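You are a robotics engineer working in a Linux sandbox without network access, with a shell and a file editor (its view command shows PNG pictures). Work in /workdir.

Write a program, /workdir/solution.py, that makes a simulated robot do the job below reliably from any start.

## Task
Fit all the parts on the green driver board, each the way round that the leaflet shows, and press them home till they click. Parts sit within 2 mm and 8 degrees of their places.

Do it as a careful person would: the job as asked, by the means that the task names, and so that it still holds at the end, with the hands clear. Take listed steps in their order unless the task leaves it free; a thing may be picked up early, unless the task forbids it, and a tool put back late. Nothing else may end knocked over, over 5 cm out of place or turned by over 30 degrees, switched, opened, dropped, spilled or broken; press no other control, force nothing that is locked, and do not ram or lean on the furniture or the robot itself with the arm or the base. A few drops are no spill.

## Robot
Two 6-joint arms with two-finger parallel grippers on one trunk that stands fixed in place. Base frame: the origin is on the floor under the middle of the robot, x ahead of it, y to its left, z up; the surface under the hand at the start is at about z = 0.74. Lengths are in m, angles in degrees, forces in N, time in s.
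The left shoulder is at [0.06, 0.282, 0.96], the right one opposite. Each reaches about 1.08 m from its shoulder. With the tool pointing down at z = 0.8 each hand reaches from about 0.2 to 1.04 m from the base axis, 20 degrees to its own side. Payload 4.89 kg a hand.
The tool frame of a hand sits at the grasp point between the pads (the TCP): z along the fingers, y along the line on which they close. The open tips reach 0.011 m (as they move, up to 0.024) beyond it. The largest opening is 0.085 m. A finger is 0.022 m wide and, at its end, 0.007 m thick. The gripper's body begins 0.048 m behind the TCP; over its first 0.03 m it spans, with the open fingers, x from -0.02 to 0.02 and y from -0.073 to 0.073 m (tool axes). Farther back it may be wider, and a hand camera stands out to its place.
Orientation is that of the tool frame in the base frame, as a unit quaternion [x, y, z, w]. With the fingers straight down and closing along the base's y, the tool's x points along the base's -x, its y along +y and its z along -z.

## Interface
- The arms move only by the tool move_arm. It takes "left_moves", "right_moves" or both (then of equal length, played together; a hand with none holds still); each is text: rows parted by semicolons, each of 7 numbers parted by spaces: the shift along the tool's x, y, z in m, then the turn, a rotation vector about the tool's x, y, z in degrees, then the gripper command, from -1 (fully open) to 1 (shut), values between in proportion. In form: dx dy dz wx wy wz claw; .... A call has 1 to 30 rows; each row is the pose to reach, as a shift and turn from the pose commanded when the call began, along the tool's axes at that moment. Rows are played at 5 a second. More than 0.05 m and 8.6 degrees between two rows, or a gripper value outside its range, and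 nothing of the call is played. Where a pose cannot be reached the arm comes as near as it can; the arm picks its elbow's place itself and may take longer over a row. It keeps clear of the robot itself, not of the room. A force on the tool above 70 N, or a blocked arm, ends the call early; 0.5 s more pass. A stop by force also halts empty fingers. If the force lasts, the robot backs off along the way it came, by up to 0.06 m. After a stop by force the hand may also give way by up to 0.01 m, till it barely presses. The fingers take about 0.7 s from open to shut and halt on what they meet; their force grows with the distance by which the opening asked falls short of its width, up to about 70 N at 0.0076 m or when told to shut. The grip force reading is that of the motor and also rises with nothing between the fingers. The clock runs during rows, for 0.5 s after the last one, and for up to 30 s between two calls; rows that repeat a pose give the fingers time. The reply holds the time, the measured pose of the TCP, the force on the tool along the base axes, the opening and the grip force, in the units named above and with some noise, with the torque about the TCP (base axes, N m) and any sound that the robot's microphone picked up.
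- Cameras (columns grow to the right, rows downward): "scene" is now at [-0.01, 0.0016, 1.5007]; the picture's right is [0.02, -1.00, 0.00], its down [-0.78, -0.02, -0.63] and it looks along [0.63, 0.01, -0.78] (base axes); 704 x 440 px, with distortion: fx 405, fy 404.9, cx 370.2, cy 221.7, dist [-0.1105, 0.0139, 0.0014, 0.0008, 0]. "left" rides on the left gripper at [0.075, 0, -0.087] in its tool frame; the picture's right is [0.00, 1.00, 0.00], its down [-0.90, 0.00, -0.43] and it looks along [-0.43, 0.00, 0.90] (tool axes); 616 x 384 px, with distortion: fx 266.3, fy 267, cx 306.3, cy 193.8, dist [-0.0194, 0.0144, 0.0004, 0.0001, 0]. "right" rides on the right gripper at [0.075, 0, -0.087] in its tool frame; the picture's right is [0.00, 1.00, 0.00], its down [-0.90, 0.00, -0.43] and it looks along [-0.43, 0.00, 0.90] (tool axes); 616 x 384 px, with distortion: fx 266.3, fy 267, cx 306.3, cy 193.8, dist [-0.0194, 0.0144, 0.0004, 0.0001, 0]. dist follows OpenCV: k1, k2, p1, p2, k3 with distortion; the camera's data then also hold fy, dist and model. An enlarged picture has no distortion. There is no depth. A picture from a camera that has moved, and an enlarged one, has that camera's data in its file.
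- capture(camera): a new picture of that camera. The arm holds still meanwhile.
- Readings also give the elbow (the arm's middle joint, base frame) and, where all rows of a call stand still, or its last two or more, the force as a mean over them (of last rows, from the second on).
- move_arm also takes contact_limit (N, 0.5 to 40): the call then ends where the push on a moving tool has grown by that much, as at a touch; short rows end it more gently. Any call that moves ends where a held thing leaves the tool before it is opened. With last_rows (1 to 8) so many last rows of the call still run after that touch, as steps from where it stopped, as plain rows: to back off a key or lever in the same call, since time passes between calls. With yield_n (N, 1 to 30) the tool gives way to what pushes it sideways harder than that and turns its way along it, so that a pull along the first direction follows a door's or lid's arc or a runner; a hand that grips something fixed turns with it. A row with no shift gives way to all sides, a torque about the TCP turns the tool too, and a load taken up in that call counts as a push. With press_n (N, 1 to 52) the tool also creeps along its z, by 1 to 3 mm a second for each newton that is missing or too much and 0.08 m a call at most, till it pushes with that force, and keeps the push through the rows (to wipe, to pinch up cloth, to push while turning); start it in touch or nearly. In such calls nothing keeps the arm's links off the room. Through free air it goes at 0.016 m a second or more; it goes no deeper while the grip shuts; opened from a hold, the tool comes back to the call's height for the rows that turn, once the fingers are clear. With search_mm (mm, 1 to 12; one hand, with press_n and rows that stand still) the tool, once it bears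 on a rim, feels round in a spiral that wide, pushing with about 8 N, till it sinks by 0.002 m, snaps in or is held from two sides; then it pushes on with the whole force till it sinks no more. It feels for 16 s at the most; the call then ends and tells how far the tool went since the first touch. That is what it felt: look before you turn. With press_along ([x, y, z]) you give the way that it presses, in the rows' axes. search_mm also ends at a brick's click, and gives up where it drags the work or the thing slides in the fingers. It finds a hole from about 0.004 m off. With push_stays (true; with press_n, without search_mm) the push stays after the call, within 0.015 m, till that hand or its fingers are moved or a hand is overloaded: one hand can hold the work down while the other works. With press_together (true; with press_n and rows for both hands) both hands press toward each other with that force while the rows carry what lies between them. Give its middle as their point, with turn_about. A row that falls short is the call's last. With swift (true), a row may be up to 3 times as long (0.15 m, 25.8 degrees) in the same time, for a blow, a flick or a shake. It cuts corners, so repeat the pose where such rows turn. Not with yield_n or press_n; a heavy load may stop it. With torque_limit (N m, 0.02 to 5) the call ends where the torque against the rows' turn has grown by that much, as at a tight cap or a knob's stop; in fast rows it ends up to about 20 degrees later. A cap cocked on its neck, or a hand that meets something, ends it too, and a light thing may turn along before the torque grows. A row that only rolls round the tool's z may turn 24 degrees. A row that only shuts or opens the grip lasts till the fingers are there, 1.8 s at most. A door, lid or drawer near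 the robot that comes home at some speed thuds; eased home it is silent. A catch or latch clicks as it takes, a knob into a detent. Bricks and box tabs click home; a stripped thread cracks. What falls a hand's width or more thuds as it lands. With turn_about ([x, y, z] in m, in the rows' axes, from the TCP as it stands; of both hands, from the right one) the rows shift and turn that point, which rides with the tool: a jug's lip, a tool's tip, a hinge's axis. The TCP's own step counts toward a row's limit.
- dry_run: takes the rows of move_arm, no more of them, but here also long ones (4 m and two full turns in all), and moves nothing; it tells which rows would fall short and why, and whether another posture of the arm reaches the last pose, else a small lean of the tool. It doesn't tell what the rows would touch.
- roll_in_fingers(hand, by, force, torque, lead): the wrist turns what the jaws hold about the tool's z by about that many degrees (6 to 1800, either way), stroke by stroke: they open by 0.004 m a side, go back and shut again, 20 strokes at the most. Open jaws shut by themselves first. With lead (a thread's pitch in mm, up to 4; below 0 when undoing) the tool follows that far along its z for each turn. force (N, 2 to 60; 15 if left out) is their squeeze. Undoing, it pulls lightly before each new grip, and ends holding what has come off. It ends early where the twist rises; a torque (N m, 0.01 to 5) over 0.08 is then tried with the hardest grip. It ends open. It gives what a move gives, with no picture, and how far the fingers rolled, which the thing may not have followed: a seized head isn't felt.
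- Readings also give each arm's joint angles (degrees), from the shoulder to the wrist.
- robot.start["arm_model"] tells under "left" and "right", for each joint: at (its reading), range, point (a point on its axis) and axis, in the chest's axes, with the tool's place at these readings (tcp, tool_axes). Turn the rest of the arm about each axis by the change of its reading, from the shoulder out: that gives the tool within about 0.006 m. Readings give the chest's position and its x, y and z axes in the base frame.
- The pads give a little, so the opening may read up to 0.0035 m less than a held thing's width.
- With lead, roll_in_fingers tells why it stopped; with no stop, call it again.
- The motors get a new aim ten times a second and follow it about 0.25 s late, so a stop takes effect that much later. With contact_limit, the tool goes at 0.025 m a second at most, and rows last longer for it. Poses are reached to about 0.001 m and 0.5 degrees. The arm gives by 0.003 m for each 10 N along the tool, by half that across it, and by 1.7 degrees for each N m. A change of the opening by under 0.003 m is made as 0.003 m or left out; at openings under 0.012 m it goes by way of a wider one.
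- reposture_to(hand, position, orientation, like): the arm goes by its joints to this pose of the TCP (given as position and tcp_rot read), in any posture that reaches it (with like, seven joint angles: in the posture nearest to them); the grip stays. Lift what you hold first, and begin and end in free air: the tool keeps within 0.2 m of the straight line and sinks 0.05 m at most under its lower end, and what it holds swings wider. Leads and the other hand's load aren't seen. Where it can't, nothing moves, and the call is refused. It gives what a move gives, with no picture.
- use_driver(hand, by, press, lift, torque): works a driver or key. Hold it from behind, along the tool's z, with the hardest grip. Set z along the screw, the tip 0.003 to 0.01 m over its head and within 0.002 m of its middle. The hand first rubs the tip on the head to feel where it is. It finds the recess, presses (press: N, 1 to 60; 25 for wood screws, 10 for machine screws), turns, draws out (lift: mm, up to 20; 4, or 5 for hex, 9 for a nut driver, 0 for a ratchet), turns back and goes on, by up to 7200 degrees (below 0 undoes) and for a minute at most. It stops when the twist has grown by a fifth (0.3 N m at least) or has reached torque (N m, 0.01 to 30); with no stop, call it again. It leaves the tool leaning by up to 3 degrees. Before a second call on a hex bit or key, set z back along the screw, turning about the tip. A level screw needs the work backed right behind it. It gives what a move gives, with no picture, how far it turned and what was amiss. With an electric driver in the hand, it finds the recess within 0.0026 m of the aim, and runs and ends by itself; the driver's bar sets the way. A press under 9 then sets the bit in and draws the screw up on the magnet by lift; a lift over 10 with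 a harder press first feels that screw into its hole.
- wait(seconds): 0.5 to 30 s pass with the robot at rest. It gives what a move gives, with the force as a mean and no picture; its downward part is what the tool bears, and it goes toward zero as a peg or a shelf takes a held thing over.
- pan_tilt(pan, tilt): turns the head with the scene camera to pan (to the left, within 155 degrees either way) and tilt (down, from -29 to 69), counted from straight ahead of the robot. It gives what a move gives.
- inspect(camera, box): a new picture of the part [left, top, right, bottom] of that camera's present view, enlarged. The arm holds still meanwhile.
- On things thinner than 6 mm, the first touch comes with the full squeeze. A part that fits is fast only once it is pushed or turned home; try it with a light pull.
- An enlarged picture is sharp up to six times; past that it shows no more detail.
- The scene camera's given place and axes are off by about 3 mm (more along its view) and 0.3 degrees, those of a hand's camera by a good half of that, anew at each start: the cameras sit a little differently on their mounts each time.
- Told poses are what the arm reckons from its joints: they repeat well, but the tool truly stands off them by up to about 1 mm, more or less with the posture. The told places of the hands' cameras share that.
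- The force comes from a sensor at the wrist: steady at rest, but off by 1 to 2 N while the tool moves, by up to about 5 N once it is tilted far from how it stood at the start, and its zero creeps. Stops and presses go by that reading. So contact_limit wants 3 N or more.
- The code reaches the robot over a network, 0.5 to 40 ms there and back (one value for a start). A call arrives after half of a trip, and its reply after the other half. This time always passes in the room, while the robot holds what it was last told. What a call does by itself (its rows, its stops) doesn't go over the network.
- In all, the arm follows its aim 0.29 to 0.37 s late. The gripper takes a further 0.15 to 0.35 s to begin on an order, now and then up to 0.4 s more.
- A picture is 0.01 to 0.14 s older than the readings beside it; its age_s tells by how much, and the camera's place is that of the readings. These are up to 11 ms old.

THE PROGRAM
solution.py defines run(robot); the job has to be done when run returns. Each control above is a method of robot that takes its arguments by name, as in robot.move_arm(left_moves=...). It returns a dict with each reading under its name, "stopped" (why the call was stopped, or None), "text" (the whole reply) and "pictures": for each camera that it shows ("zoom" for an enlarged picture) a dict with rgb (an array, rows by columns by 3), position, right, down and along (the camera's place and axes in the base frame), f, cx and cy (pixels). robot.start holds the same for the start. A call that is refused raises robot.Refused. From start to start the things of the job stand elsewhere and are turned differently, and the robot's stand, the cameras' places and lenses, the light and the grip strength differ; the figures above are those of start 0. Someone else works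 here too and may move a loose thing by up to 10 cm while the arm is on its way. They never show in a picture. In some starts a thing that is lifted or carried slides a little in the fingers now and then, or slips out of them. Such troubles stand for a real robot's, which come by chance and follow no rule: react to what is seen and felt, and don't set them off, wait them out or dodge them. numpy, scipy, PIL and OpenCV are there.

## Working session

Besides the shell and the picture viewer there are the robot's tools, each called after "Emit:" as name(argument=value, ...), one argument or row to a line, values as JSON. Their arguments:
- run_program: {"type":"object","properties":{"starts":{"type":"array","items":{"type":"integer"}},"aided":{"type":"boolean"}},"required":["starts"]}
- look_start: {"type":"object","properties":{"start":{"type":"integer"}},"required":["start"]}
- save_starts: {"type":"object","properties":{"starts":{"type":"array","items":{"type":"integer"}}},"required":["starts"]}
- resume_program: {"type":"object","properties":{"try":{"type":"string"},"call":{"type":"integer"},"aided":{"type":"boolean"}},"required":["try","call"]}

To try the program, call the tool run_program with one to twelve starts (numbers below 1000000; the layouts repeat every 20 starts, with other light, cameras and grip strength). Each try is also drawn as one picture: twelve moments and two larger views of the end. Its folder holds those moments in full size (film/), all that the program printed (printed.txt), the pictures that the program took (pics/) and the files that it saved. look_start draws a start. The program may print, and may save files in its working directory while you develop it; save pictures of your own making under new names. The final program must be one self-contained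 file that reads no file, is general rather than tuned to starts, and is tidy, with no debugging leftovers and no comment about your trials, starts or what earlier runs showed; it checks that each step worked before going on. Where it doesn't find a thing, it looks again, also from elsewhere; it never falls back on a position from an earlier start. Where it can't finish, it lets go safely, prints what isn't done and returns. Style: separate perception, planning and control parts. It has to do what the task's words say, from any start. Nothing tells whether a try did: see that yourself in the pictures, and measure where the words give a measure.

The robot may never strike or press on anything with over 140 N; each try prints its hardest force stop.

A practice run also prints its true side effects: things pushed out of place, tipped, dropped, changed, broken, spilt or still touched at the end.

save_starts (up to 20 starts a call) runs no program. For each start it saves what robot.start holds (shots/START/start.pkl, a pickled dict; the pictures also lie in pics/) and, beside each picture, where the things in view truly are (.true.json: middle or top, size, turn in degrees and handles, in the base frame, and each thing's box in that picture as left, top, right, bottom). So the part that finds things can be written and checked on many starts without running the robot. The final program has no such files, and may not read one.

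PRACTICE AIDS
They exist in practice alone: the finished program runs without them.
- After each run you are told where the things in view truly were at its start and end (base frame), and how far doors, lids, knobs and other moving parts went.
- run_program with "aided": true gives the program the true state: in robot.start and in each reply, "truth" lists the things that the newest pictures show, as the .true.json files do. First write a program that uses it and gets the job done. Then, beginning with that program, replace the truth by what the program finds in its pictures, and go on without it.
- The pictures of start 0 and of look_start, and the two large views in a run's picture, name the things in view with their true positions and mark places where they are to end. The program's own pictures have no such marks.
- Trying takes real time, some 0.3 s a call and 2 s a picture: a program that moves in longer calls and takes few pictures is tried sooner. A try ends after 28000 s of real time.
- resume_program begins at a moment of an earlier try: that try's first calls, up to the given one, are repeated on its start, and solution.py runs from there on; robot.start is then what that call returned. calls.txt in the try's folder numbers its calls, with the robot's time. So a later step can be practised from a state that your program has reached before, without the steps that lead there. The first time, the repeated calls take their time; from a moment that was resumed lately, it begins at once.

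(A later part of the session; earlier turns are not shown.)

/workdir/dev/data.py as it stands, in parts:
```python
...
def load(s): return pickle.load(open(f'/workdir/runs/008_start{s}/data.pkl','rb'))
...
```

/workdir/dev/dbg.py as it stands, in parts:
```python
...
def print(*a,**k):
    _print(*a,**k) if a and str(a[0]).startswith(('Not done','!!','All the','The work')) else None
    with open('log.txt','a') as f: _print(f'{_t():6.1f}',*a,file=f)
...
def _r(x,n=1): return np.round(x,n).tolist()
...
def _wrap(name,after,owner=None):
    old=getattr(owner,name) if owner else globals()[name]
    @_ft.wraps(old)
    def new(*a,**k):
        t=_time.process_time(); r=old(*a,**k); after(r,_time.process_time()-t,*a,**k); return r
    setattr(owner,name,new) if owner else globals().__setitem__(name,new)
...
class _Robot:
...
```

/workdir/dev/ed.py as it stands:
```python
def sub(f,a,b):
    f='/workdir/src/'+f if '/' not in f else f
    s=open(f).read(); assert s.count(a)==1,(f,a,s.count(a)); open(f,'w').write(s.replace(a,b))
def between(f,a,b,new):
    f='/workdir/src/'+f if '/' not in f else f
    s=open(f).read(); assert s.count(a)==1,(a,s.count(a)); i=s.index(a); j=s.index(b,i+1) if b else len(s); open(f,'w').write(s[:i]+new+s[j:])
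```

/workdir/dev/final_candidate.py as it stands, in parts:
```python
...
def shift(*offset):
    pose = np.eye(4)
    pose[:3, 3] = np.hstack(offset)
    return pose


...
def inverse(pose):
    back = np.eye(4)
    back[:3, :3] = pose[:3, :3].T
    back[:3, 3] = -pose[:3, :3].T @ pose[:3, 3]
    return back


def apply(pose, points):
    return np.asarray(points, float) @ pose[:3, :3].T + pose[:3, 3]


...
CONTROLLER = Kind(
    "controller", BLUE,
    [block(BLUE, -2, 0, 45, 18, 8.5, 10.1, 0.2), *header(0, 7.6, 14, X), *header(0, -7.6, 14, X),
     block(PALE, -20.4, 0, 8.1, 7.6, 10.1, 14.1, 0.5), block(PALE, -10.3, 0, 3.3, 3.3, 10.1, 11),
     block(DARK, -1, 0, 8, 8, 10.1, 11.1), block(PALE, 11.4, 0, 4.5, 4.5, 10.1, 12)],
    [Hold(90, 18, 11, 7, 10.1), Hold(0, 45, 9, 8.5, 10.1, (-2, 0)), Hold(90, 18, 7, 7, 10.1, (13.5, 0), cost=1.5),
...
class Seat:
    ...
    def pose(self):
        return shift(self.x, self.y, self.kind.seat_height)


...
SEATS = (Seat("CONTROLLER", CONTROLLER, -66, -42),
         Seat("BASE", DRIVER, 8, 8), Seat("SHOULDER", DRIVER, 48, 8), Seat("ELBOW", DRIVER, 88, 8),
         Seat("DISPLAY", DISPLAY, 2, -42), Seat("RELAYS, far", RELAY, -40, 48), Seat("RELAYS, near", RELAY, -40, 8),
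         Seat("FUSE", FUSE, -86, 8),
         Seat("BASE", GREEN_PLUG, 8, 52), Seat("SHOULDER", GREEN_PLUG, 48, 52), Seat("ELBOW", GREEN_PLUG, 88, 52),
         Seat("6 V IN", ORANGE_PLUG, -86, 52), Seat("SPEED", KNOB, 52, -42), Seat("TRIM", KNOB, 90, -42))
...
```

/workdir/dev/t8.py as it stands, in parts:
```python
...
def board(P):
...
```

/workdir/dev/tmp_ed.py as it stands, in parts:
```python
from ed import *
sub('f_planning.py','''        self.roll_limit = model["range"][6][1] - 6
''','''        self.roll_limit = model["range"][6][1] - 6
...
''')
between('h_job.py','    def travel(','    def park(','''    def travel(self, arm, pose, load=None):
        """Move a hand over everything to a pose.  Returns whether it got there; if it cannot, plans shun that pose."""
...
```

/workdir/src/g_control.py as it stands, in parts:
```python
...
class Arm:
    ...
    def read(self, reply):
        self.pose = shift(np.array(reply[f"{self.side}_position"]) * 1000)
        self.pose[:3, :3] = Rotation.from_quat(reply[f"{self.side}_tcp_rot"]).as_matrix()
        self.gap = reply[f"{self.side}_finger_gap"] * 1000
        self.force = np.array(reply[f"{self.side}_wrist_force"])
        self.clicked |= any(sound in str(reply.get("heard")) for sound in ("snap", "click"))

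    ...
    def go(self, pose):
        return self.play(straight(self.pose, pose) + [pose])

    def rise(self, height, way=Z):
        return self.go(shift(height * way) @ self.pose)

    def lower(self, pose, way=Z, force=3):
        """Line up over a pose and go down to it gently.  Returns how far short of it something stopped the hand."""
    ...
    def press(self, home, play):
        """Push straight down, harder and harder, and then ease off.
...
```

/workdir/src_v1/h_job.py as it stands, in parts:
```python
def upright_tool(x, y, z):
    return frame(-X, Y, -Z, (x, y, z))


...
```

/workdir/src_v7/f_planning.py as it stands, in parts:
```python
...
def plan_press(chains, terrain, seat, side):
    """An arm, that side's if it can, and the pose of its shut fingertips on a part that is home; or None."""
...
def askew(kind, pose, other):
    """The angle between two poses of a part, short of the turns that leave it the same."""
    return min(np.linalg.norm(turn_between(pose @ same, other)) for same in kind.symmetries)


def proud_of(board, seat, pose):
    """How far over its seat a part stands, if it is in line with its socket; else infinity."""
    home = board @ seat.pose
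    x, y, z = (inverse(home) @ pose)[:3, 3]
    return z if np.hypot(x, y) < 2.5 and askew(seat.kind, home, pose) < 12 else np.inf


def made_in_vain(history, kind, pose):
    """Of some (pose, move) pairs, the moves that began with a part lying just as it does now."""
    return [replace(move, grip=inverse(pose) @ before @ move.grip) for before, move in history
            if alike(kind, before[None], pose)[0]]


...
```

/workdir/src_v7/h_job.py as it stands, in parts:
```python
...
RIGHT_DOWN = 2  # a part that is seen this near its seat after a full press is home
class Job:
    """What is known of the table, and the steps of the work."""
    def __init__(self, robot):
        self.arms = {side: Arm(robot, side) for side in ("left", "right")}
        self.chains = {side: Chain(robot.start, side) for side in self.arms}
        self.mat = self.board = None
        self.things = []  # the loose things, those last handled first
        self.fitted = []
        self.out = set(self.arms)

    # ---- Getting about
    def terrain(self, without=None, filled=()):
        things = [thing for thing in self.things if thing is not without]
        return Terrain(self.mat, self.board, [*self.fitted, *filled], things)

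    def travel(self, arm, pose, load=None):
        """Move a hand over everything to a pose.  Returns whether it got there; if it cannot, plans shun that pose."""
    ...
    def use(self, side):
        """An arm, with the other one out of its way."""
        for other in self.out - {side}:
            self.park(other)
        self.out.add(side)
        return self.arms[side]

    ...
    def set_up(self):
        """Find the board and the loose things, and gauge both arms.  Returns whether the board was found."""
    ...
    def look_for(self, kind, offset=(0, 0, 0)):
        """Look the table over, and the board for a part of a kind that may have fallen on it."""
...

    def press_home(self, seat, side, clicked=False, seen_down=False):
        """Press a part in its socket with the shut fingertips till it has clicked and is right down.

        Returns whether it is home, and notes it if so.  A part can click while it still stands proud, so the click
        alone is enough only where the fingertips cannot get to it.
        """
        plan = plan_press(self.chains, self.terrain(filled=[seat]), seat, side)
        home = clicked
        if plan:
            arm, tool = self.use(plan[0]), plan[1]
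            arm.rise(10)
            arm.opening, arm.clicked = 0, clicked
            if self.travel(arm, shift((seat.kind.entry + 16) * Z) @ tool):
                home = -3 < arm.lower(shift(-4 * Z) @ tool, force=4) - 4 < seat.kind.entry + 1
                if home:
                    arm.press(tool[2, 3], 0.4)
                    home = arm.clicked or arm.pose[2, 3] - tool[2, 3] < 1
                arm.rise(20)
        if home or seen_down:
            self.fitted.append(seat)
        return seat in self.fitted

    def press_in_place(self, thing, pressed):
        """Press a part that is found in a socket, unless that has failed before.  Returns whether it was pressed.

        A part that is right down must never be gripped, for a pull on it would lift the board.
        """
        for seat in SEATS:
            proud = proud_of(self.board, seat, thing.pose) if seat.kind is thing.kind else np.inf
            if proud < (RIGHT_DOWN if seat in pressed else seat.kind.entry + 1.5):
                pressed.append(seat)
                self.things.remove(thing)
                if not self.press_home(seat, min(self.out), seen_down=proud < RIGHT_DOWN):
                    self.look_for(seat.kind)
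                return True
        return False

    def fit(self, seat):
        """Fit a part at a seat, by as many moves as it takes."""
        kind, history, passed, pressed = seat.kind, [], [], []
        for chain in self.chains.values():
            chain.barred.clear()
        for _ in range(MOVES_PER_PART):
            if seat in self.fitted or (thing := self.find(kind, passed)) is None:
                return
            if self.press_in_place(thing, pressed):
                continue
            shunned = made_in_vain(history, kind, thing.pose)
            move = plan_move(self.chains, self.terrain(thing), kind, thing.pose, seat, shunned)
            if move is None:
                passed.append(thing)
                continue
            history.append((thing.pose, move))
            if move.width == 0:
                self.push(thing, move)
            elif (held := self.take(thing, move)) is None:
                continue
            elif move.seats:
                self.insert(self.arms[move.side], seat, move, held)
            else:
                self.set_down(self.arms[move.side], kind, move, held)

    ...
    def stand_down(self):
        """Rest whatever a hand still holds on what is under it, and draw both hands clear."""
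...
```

Emit:
resume_program(
  try="029_start99",
  call=84,
  aided=true,
)

```text
start 99: the program ran to its end; ended at 213 s after 73 calls; force stops 1, the hardest at 70 N; side effects: none; picture: runs/030_start99/film.png
truly, at the start (base frame, m): controller module middle [0.446, 0.192, 0.754], turned 12.0 degrees; red driver module middle [0.724, 0.04, 0.755], turned 82.0 degrees; red driver module middle [0.595, -0.157, 0.759], turned 0.0 degrees; red driver module middle [0.666, -0.183, 0.755], turned 95.0 degrees; blue relay middle [0.744, 0.272, 0.756], turned 25.0 degrees; blue relay middle [0.715, 0.31, 0.756], turned 68.0 degrees; yellow blade fuse middle [0.595, 0.305, 0.75], turned -45.0 degrees; green terminal plug middle [0.724, 0.21, 0.754], turned 25.0 degrees; green terminal plug middle [0.633, -0.121, 0.754], turned 146.0 degrees; green terminal plug middle [0.711, -0.232, 0.754], turned 92.0 degrees; orange terminal plug middle [0.639, -0.089, 0.753], turned 180.0 degrees; black knob middle [0.526, -0.088, 0.755], turned -175.0 degrees; folded teal t-shirt middle [0.615, -0.387, 0.771], turned -89.0 degrees; folded teal t-shirt middle [0.618, -0.383, 0.75], turned -91.0 degrees; teal t-shirt middle [0.605, 0.529, 0.779], its own corners (two of the hem, then the upper outer ends) [[0.6, 0.448, 0.746], [0.582, 0.524, 0.745], [0.703, 0.545, 0.745], [0.532, 0.468, 0.747]], the middle of its top edge [0.658, 0.621, 0.746], 17% lying open; white basket middle [0.615, 0.52, 0.78], turned 0.0 degrees
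truly, at the end (base frame, m): controller module middle [0.568, 0.124, 0.779], turned -90.0 degrees; red driver module middle [0.724, 0.04, 0.755], turned 82.0 degrees; red driver module middle [0.595, -0.157, 0.759], turned 0.0 degrees; red driver module middle [0.666, -0.183, 0.755], turned 95.0 degrees; blue relay middle [0.744, 0.272, 0.756], turned 25.0 degrees; blue relay middle [0.715, 0.31, 0.756], turned 68.0 degrees; yellow blade fuse middle [0.595, 0.305, 0.75], turned -45.0 degrees; green terminal plug middle [0.725, 0.21, 0.754], turned 25.0 degrees; green terminal plug middle [0.634, -0.12, 0.754], turned 146.0 degrees; green terminal plug middle [0.711, -0.232, 0.754], turned 92.0 degrees; orange terminal plug middle [0.639, -0.089, 0.753], turned 180.0 degrees; black knob middle [0.526, -0.088, 0.755], turned -175.0 degrees; green driver board middle [0.61, 0.055, 0.767], turned -90.0 degrees; grey work board middle [0.61, 0.055, 0.747], turned -90.0 degrees; driver board leaflet middle [0.878, 0.055, 0.873], turned -90.0 degrees; teal t-shirt middle [0.605, 0.529, 0.779], its own corners (two of the hem, then the upper outer ends) [[0.6, 0.448, 0.746], [0.582, 0.524, 0.745], [0.703, 0.545, 0.745], [0.532, 0.468, 0.747]], the middle of its top edge [0.658, 0.621, 0.746], 17% lying open
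right [[-1.0, -0.0, 0.01, 566.6], [-0.0, 1.0, 0.0, 120.1], [-0.01, -0.0, -1.0, 822.4], [0.0, 0.0, 0.0, 1.0]]
[([0.568, 0.123, 0.779], 8, -90.0, [0.77, 0.789])]
(0, -14) [(41.4), (6, (41.1), ''), (14, (40.9), ''), (25, (40.8), ''), (35, (40.7), ''), (44, (40.6), '')] 41.4
[([0.568, 0.123, 0.779], 8, -90.0, [0.77, 0.789])]
(0, 14) [(47.7), (6, (47.6), ''), (14, (47.4), ''), (24, (47.2), ''), (34, (47.4), ''), (2, (43.0), '')] 43.0
[([0.568, 0.124, 0.78], 10, -90.0, [0.769, 0.79])]
(7, 0) [(43.5), (5, (43.3), ''), (13, (43.1), ''), (23, (43.0), ''), (32, (42.3), ''), (42, (42.2), '')] 42.7
[([0.568, 0.124, 0.779], 8, -90.0, [0.769, 0.789])]
(-7, 0) [(42.7), (5, (42.4), ''), (14, (42.2), ''), (24, (42.0), ''), (34, (41.9), ''), (41, (41.8), '')] 42.3
[([0.568, 0.124, 0.779], 8, -90.0, [0.769, 0.789])]
(0, 0) [(42.8), (6, (42.6), ''), (14, (42.5), ''), (24, (42.3), ''), (35, (41.9), ''), (44, (41.8), '')] 42.4
[([0.568, 0.124, 0.779], 8, -90.0, [0.769, 0.789])]
```

```bash
cd /workdir/runs/030_start99; python - <<'E'
import cv2,numpy as np,glob
fs=['../029_start99/pics/045_zoom.png','../029_start99/pics/050_zoom.png','z1.png','z2.png','z3.png','z6.png']
ims=[cv2.imread(f) for f in fs]
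ims=[np.clip(255*(i/np.percentile(i,99.5))**0.8,0,255).astype(np.uint8) for i in ims]
ims=[cv2.resize(i,(616,385)) for i in ims]
cv2.imwrite('/workdir/tmp/a.png',np.vstack([np.hstack(ims[i:i+2]) for i in (0,2,4)]))
E
```

```text
(no output)
```

View /workdir/tmp/a.png

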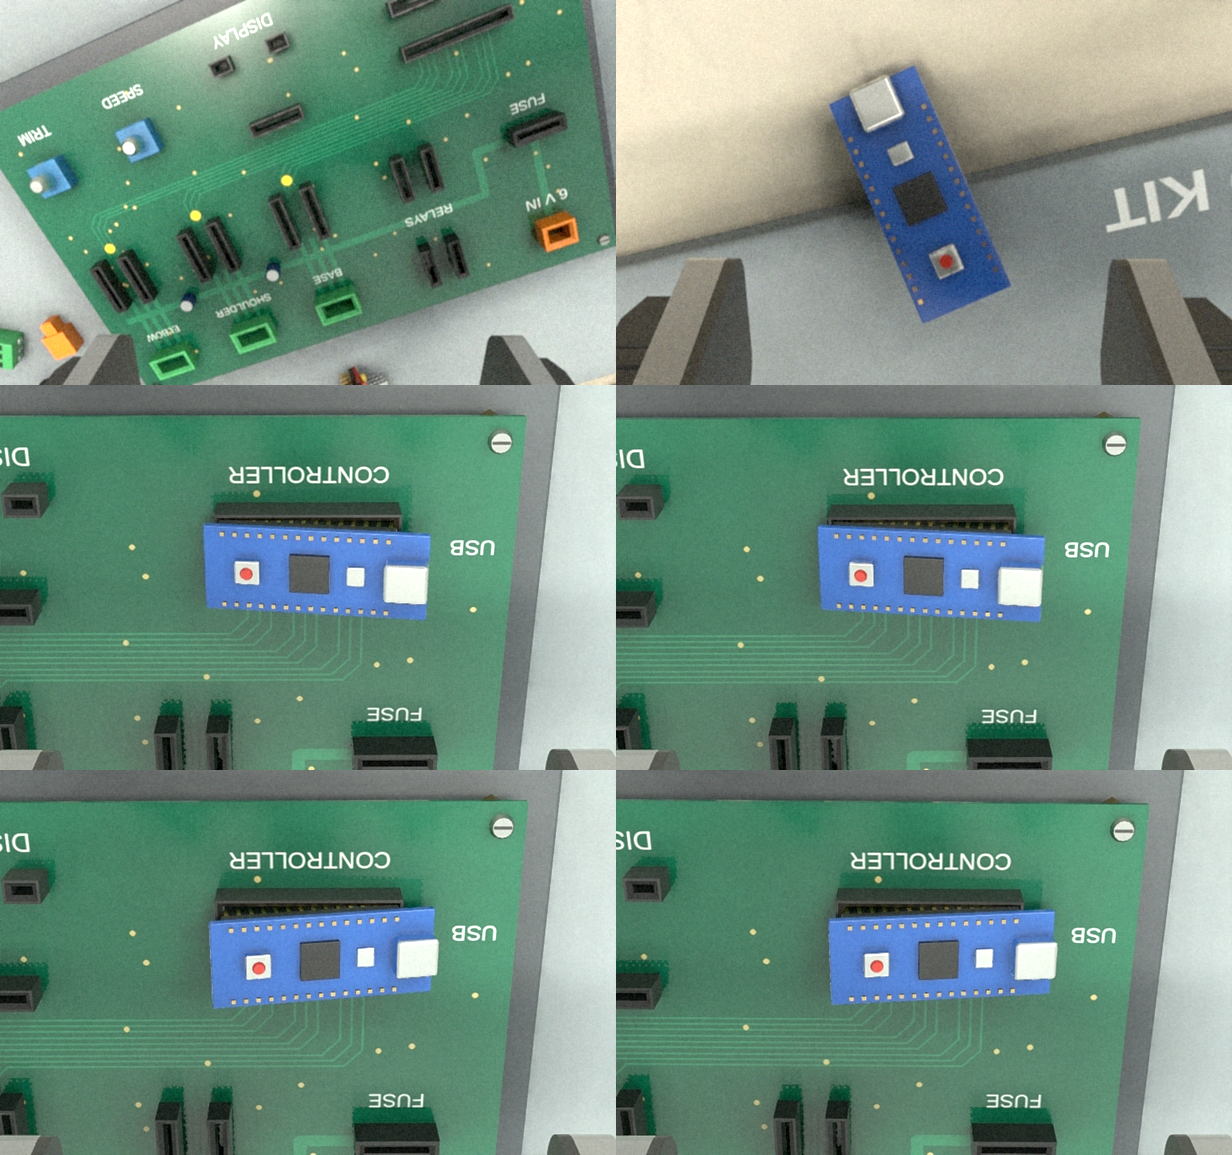

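```bash
cd /workdir; python - <<'E'
import glob,re
for d in sorted(glob.glob('/workdir/runs/02[345]_start*')):
    L=open(d+'/log.txt').read().split('\n')
    on=False; out=''
    for l in L:
        s=l[7:]
        if s.startswith('PLAN'):
            on=("'seat'" in s) and (s.startswith('PLAN controller') or s.startswith('PLAN display'))
            if on: out=s[5:9]+' w'+s.split("'w', ")[1].split(',')[0]+' '; n=0
        if not on: continue
        vs=[[float(x) for x in v.split(',')] for v in re.findall(r'\[([-\d., e]+)\]',s)]
        if s.startswith('  in hand'): out+='ih%.0f '%vs[1][1]
        if s.startswith('  lower'):
            n+=1; off=0 if n<3 else (2 if '023' in d else 4); f=-1
            if n>1: out+=('' if n==2 else '|| ')+'T%.1f '%(vs[0][2]-off)
        if s.startswith('  b ') and vs[1][2]>f:
            f=vs[1][2]; out+='%.1f@%d '%(vs[0][2]-off,f)
        if 'snap' in s: out+='! '
        if s.startswith('== FIT'): print(d.split('start')[1],out); on=False
E
```

```text
65 cont w18 ih0 T5.8 5.8@6 5.7@14 5.6@22 1.7@24 ! 1.2@36 || T2.0 1.8@6 1.1@13 0.0@21 
65 disp w27.9 ih0 T5.6 5.6@7 4.8@14 4.3@21 4.1@32 4.1@40 3.9@45 ! || T-0.9 
67 cont w18 ih0 T6.2 6.2@4 5.2@14 4.1@20 2.2@24 ! 0.9@38 || T0.8 0.6@7 0.3@16 
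67 disp w27.9 ih-0 T6.0 5.8@6 5.1@13 5.0@22 4.9@33 ! || T-0.6 
68 cont w18 ih0 T7.0 7.0@4 6.8@15 6.3@23 5.9@32 3.7@34 ! 1.8@40 || T1.5 1.4@6 1.1@16 0.1@21 
68 disp w27.9 ih-0 T6.9 6.5@4 5.2@11 5.1@21 5.0@35 4.8@38 4.7@42 ! || T1.5 1.4@6 0.8@14 -0.9@20 
73 cont w18 ih1 T5.9 5.9@5 5.4@14 5.2@22 ! 0.9@25 || T0.1 
73 disp w27.9 ih0 T5.9 5.9@5 5.6@15 5.6@23 5.5@32 5.0@39 4.9@45 4.6@51 ih0 || T4.1 2.7@6 2.7@15 2.6@23 2.5@34 2.4@38 2.3@46 2.0@50 1.9@51 || T4.1 4.0@7 3.8@16 3.6@24 3.5@33 ! 
74 cont w18 ih0 T6.0 6.2@6 5.1@13 4.5@22 3.2@28 ! 1.5@36 || T1.2 1.1@7 0.8@15 0.1@23 
74 disp w27.9 ih-0 T4.2 4.1@7 4.0@12 3.9@27 3.8@32 3.8@40 ! -0.2@60 || T0.5 0.4@7 
79 cont w18 ih0 T6.1 6.0@6 4.9@12 4.7@22 4.6@32 1.1@44 0.8@50 || T2.0 1.7@6 1.5@14 ! 0.4@21 -0.5@30 
79 disp w27.9 ih-0 T5.6 5.6@5 5.1@15 3.8@21 2.8@30 ! 0.9@34 || T0.4 
91 cont w18 ih0 T5.4 5.4@5 5.0@14 3.3@20 ! 1.6@26 || T1.9 1.6@7 1.3@15 -0.1@21 
91 disp w27.9 ih0 T5.9 5.9@5 5.7@15 5.7@23 5.6@33 5.2@40 5.1@46 || T2.5 2.4@7 2.0@15 ! 0.0@20 
97 cont w18 ih0 T5.0 4.9@6 4.8@16 ! 0.6@31 || T0.5 0.3@7 
97 disp w27.9 ih-0 T5.9 6.0@7 5.3@14 3.9@22 2.9@29 ! 1.4@36 || T1.4 1.1@6 0.6@16 -0.6@22 
111 cont w18 ih1 T5.5 5.3@7 5.3@14 5.0@24 ! 2.1@27 || T1.8 1.5@6 0.6@14 -0.5@21 
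111 disp w27.9 ih-0 T4.8 4.8@4 4.2@13 4.0@23 3.9@30 1.0@34 1.0@46 1.0@47 1.0@51 || T2.0 1.8@7 1.5@15 ! 0.0@20 
80 cont w18 ih0 T5.3 5.3@6 4.8@14 4.7@25 ! || T0.5 0.5@7 0.1@16 
80 disp w27.9 ih0 T5.3 5.2@6 4.1@15 2.9@21 ! -0.5@25 || T-0.5 
81 cont w18 ih0 T5.2 5.2@6 4.6@13 4.5@21 ! 0.6@25 || T0.5 0.3@6 
81 disp w27.9 ih-0 T5.7 5.6@7 3.8@13 ! 1.3@17 || T0.6 0.5@7 -0.7@15 
82 cont w18 ih0 T5.4 5.4@7 4.6@12 2.8@20 ! 1.4@27 || T1.2 1.1@7 0.2@14 
82 disp w27.9 ih0 T6.2 6.3@6 5.4@14 4.0@20 2.9@29 ! || T1.2 1.1@6 0.8@15 -0.6@21 
83 cont w18 ih0 T5.6 5.6@8 5.5@17 5.2@24 ! || T1.3 1.1@7 0.1@13 
83 disp w27.9 ih-0 T6.8 6.2@6 5.3@12 5.2@22 5.2@35 4.7@36 4.5@46 1.6@52 || T1.9 1.8@8 1.4@16 ! -0.7@21 
84 cont w18 ih-0 T5.4 5.4@6 5.0@13 2.2@15 ! 1.2@28 || T0.8 0.7@6 0.3@14 
84 disp w27.9 ih-0 T6.9 6.2@5 5.4@11 3.6@18 ! 1.3@25 || T1.1 0.9@5 0.6@13 -0.7@20 
88 cont w18 ih0 T5.7 5.6@7 4.9@14 4.5@21 ! 1.5@27 || T1.7 1.5@7 1.3@15 -0.2@22 
88 disp w27.9 ih-0 T6.2 6.2@7 5.3@14 4.8@22 3.0@29 ! || T1.1 1.0@7 0.8@16 0.6@25 -0.7@32 
93 cont w18 ih2 T6.0 6.0@4 5.4@13 5.2@22 5.0@32 ! || T1.5 1.4@7 1.0@14 0.6@24 -0.8@30 
93 disp w27.9 ih0 T6.0 5.9@7 5.3@13 4.2@20 3.0@30 1.7@36 1.6@40 ! 1.6@52 || T1.3 1.1@7 0.9@15 0.4@23 -1.0@30 
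85 cont w18 ih0 T5.5 5.5@4 4.8@13 4.7@22 4.3@30 1.5@34 1.3@41 -0.2@47 -0.2@53 -0.2@56 || T1.5 1.4@6 1.1@14 ! -0.9@20 
85 disp w27.9 ih-0 T5.3 5.3@6 4.1@12 2.9@18 ! 0.9@27 || T0.5 0.4@6 
86 cont w18 ih0 T6.0 6.0@7 5.3@13 4.7@21 4.2@31 2.5@35 ! 0.7@40 || T0.7 0.5@7 0.1@16 
86 disp w27.9 ih0 T5.6 5.7@6 5.0@14 4.9@21 4.7@32 ! || T-0.2 
87 cont w18 ih0 T6.2 5.9@7 5.0@14 4.9@23 4.7@34 ! || T1.5 1.3@8 1.0@17 -0.5@22 
87 disp w27.9 ih-0 T5.9 5.9@5 5.1@14 5.1@24 5.0@33 4.7@41 4.6@48 4.4@51 4.3@55 || T1.7 1.5@7 1.2@16 ! -0.5@21 
89 cont w18 ih0 T5.7 5.7@6 4.9@12 4.9@22 2.7@24 ! 0.3@35 || T0.0 
89 disp w27.9 ih-0 T7.4 6.6@3 5.4@11 3.8@19 3.1@27 ! 0.8@32 || T-0.2 
90 cont w18 ih0 T5.6 5.6@6 5.3@14 5.1@21 ! 1.5@24 || T1.2 1.1@7 0.5@14 -0.9@20 
90 disp w27.9 ih0 T6.2 6.2@6 5.7@13 5.4@21 5.4@30 5.1@36 5.0@45 4.6@48 2.6@49 1.1@52 || T4.4 4.4@6 4.1@14 4.0@23 4.0@30 3.9@40 3.8@45 ! 
92 cont w18 ih1 T6.6 6.4@7 5.5@15 5.3@24 4.8@33 2.1@36 1.6@45 -0.1@48 -0.1@54 -0.3@58 || T2.6 2.2@6 1.9@17 1.7@26 1.5@34 1.4@40 1.4@49 1.3@54 ! 
92 disp w27.9 ih0 T5.6 5.3@7 4.9@13 3.2@20 ! -0.3@24 || T-0.6 
94 cont w18 ih0 T5.7 5.7@6 5.0@13 3.4@19 ! 0.8@25 || T0.0 
94 disp w27.9 ih-0 T7.0 6.1@5 5.0@10 4.7@25 4.5@30 4.4@40 4.3@46 1.4@54 1.2@56 || T5.3 5.0@5 4.2@13 3.9@22 3.8@33 3.8@40 3.8@46 ! 
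95 cont w18 ih0 T5.3 5.3@5 4.8@15 4.8@22 ! 0.7@25 || T0.5 0.4@7 
95 disp w27.9 ih-0 T6.4 6.3@5 5.5@12 5.4@24 5.3@31 5.1@39 5.0@44 1.7@52 1.7@57 || T4.2 4.1@7 3.6@14 2.0@21 ! -0.8@26 
```

```bash
cd /workdir/dev; for r in 16 18 19 20 23 24 25; do python ins.py $r 2>/dev/null | grep -o "[^|]*(phT)" | grep -v '!' ; done; python - <<'E'
from ed import *
between('f_planning.py','def proud_of(','def made_in_vain','''def proud_of(board, seat, pose):
    """How far a part's highest corner stands over where it belongs, if it is in line with its socket; else infinity."""
    home, corners = board @ seat.pose, seat.kind.shape.corners
    off = inverse(home) @ pose
    if np.linalg.norm(off[:2, 3]) > 2.5 or askew(seat.kind, home, pose) > 12:
        return np.inf
    return (apply(off, corners) - corners)[:, 2].max()


''')
between('h_job.py','    def press_home(self','    def fit(self','''    def press_home(self, seat, side, clicked=False, seen_down=False):
        """Press a part in its socket with the shut fingertips till it has clicked and is right down.

        Returns whether it is home, and notes it if so.  A part can click while it still stands proud, so it is
        pressed even if it has clicked before.
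        """
        plan = plan_press(self.chains, self.terrain(filled=[seat]), seat, side)
        self.pressed.add(seat)
        if plan:
            arm, tool = self.use(plan[0]), plan[1]
            arm.rise(10)
            arm.opening, arm.clicked = 0, clicked
            if self.travel(arm, shift((seat.kind.entry + 16) * Z) @ tool):
                in_socket = -3 < arm.lower(shift(-4 * Z) @ tool, force=4) - 4 < seat.kind.entry + 1
                if in_socket:
                    arm.press(tool[2, 3], 0.4)
                clicked = in_socket and arm.clicked
                arm.rise(20)
        if clicked or seen_down:
            self.fitted.append(seat)
        return seat in self.fitted

    def press_in_place(self, thing):
        """Press a part that is found in a socket.  Returns whether it was pressed.

        One that a press has left cocked or proud is to be drawn out and fitted anew.  One that is right down must
        never be gripped, for a pull on it would lift the board.
        """
        for seat in SEATS:
            proud = proud_of(self.board, seat, thing.pose) if seat.kind is thing.kind else np.inf
            if proud < (RIGHT_DOWN if seat in self.pressed else seat.kind.entry + 1.5):
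                self.things.remove(thing)
                if not self.press_home(seat, min(self.out), seen_down=proud < RIGHT_DOWN):
                    self.look_for(seat.kind)
                return True
        return False

''')
sub('h_job.py','kind, history, passed, pressed = seat.kind, [], [], []\n','kind, history, passed = seat.kind, [], []\n        self.pressed.clear()\n')
sub('h_job.py','self.press_in_place(thing, pressed)','self.press_in_place(thing)')
sub('h_job.py','        self.fitted = []\n','        self.fitted = []\n        self.pressed = set()  # the seats at which the fingertips have pressed of late\n')
E
cat > x9.py <<'E'
def run(robot0):
    import pickle
    robot=_Robot(robot0); st=dict(robot0.start); st['pictures']={}
    for s in ('left','right'): st['pictures'][s]=robot0.capture(camera=s)['pictures'][s]
    if 'arm_model' not in st: st['arm_model']=pickle.load(open('/workdir/shots/19/start.pkl','rb'))['arm_model']
    robot.start=st
    job=Job(robot)
    for a in job.arms.values(): a.opening=a.gap; a.rise(60) if a.pose[2,3]<950 else None; a.opening=85
    side=min(job.arms,key=lambda s:job.arms[s].pose[2,3]); job.arms[side].rise(200)
    job.arms[side].go(upright_tool(600,150*job.chains[side].outward,1120))
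    job.set_up(); job.look_for(CONTROLLER)
    _wrap('proud_of',lambda r,t,b,seat,pose:r<99 and print('  proud',_r(r,2)))
    job.fit(SEATS[0]); job.stand_down()
E
python build.py dbg.py x9.py; sed -i 's/^    if r and (.contact_limit/    if r and (\x27contact_limit/' dbg.py
```

```text
(no output)
```

Emit:
resume_program(
  try="029_start99",
  call=84,
)

```text
start 99: the program ran to its end; ended at 315 s after 116 calls; force stops 0; side effects: none; picture: runs/031_start99/film.png
truly, at the start (base frame, m): controller module middle [0.446, 0.192, 0.754], turned 12.0 degrees; red driver module middle [0.724, 0.04, 0.755], turned 82.0 degrees; red driver module middle [0.595, -0.157, 0.759], turned 0.0 degrees; red driver module middle [0.666, -0.183, 0.755], turned 95.0 degrees; blue relay middle [0.744, 0.272, 0.756], turned 25.0 degrees; blue relay middle [0.715, 0.31, 0.756], turned 68.0 degrees; yellow blade fuse middle [0.595, 0.305, 0.75], turned -45.0 degrees; green terminal plug middle [0.724, 0.21, 0.754], turned 25.0 degrees; green terminal plug middle [0.633, -0.121, 0.754], turned 146.0 degrees; green terminal plug middle [0.711, -0.232, 0.754], turned 92.0 degrees; orange terminal plug middle [0.639, -0.089, 0.753], turned 180.0 degrees; black knob middle [0.526, -0.088, 0.755], turned -175.0 degrees; folded teal t-shirt middle [0.615, -0.387, 0.771], turned -89.0 degrees; folded teal t-shirt middle [0.618, -0.383, 0.75], turned -91.0 degrees; teal t-shirt middle [0.605, 0.529, 0.779], its own corners (two of the hem, then the upper outer ends) [[0.6, 0.448, 0.746], [0.582, 0.524, 0.745], [0.703, 0.545, 0.745], [0.532, 0.468, 0.747]], the middle of its top edge [0.658, 0.621, 0.746], 17% lying open; white basket middle [0.615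, 0.52, 0.78], turned 0.0 degrees
truly, at the end (base frame, m): controller module middle [0.565, 0.123, 0.777], turned -89.0 degrees; red driver module middle [0.724, 0.04, 0.755], turned 82.0 degrees; red driver module middle [0.595, -0.157, 0.759], turned 0.0 degrees; red driver module middle [0.666, -0.183, 0.755], turned 95.0 degrees; display module middle [0.405, 0.11, 0.746], turned -168.0 degrees; blue relay middle [0.744, 0.272, 0.756], turned 25.0 degrees; blue relay middle [0.715, 0.31, 0.756], turned 68.0 degrees; yellow blade fuse middle [0.595, 0.305, 0.75], turned -45.0 degrees; green terminal plug middle [0.725, 0.21, 0.754], turned 25.0 degrees; green terminal plug middle [0.633, -0.12, 0.754], turned 146.0 degrees; green terminal plug middle [0.711, -0.232, 0.754], turned 92.0 degrees; orange terminal plug middle [0.639, -0.089, 0.753], turned 180.0 degrees; black knob middle [0.526, -0.088, 0.755], turned -175.0 degrees; green driver board middle [0.608, 0.055, 0.767], turned -89.0 degrees; grey work board middle [0.61, 0.055, 0.747], turned -90.0 degrees; driver board leaflet middle [0.878, 0.055, 0.873], turned -90.0 degrees
```

```bash
cd /workdir; ls; ls dev src; python dev/lg.py 31_99 | cut -c1-200 | head -150
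```

```text
dev
pics
runs
shots
solution.py
src
src_v1
src_v2
src_v3
src_v4
src_v5
src_v6
src_v7
start0
tmp
dev:
base0.py
build.py
crop.py
data.py
dbg.py
e1.py
e10.py
e11.py
e12.py
e2.py
e3.py
e4.py
e5.py
ed.py
final_candidate.py
fitp.py
fz.py
hh.py
ih.py
ins.py
lg.py
lg.sh
lib.py
mont.py
ortho.py
params.py
sh.py
t1.py
t10.py
t11.py
t12.py
t13.py
t14.py
t15.py
t16.py
t17.py
t18.py
t19.py
t2.py
t20.py
t21.py
t22.py
t23.py
t24.py
t25.py
t26.py
t27.py
t28.py
t29.py
t3.py
t30.py
t31.py
t32.py
t33.py
t34.py
t35.py
t36.py
t4.py
t40.py
t41.py
t42.py
t43.py
t44.py
t45.py
t46.py
t47.py
t48.py
t5.py
t6.py
t7.py
t8.py
t9.py
tmp_ed.py
util.py
x0.py
x1.py
x2.py
x4.py
x5.py
x6.py
x7.py
x8.py
x9.py

src:
a_geometry.py
b_shapes.py
c_models.py
d_vision.py
e_scene.py
f_planning.py
g_control.py
h_job.py

145 board [610.8,53.9,738.1] d001 1.2
153 things 13 D147,-79 R213,-15 G176,23 D198,-201 Y-248,-17 O146,28 R241,55 B-60,-206 G-157,113 B-251,103 B-216,129 G288,101 R21,112 d002
159 fix 0.9 [0.32,-0.64,-0.43] d003 |op 0 0.0 |lower [0,-0.2,7.6] [0.6,0.4,0.7] touch
178 calibrate [0.27,-0.75,-0.92] [-0.05,0.07,0.08] board [610.07,54.91,739.6] d004
178 table right 739.6
187 fix 0.7 [-0.17,-0.51,-3.22] d005 |op 0 0.0 |lower [-0.1,-0.1,7.9] [0.5,-0.4,0.7] touch
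204 calibrate [-0.23,-0.5,-3.37] [0.02,0.03,-0.05] board [610.38,56.3,739.5] d006
204 table left 739.5
216 things 13 D148,-77 R214,-13 G177,25 D201,-201 Y-246,-19 O147,29 R242,57 B-56,-206 G-155,112 B-249,103 B-214,128 G289,102 R21,114 d007
221 strays [(-69,-42,51)] d008
226 rec controller q 0.64 at [-67,-42.7,39.3] off [-0.6,-1.8,3.3] up [-0.14,0.01,0.99] d009 4.5 |proud 5.51 |lower [-0.02,-0.01,6.35] [-0.1,-1.1,0.7] touch |b [0,0,6] [-1,0,7] |b [0,0,5.8] [-4,1,17] |
263 things 13 D148,-78 R214,-13 D201,-200 G177,24 Y-246,-19 O147,29 R242,58 B-56,-207 G-154,112 B-249,102 B-214,129 G288,102 R21,113 d010
267 strays [(-69,-42,52)] d011
273 rec controller q 0.7 at [-67.1,-42.4,39.1] off [-0.3,-1.8,3.1] up [-0.14,0.01,0.99] d012 4.0 |proud 5.27
273 PLAN controller CONTROLLER (left,seat,w,45,,8,0,cam,0,up,[0,0,1],to,[569,123,772],c0.42) 0.6 |cf ([0.03,0.26,0],[0,0,-0.2]),0.76) d013 |lower [0.69,0.19,0.37] [0,-0.9,0.8] |op 0 45.2 |ih ([-0.05,0
310 == FIT controller CONTROLLER True call 112 MB 239
```

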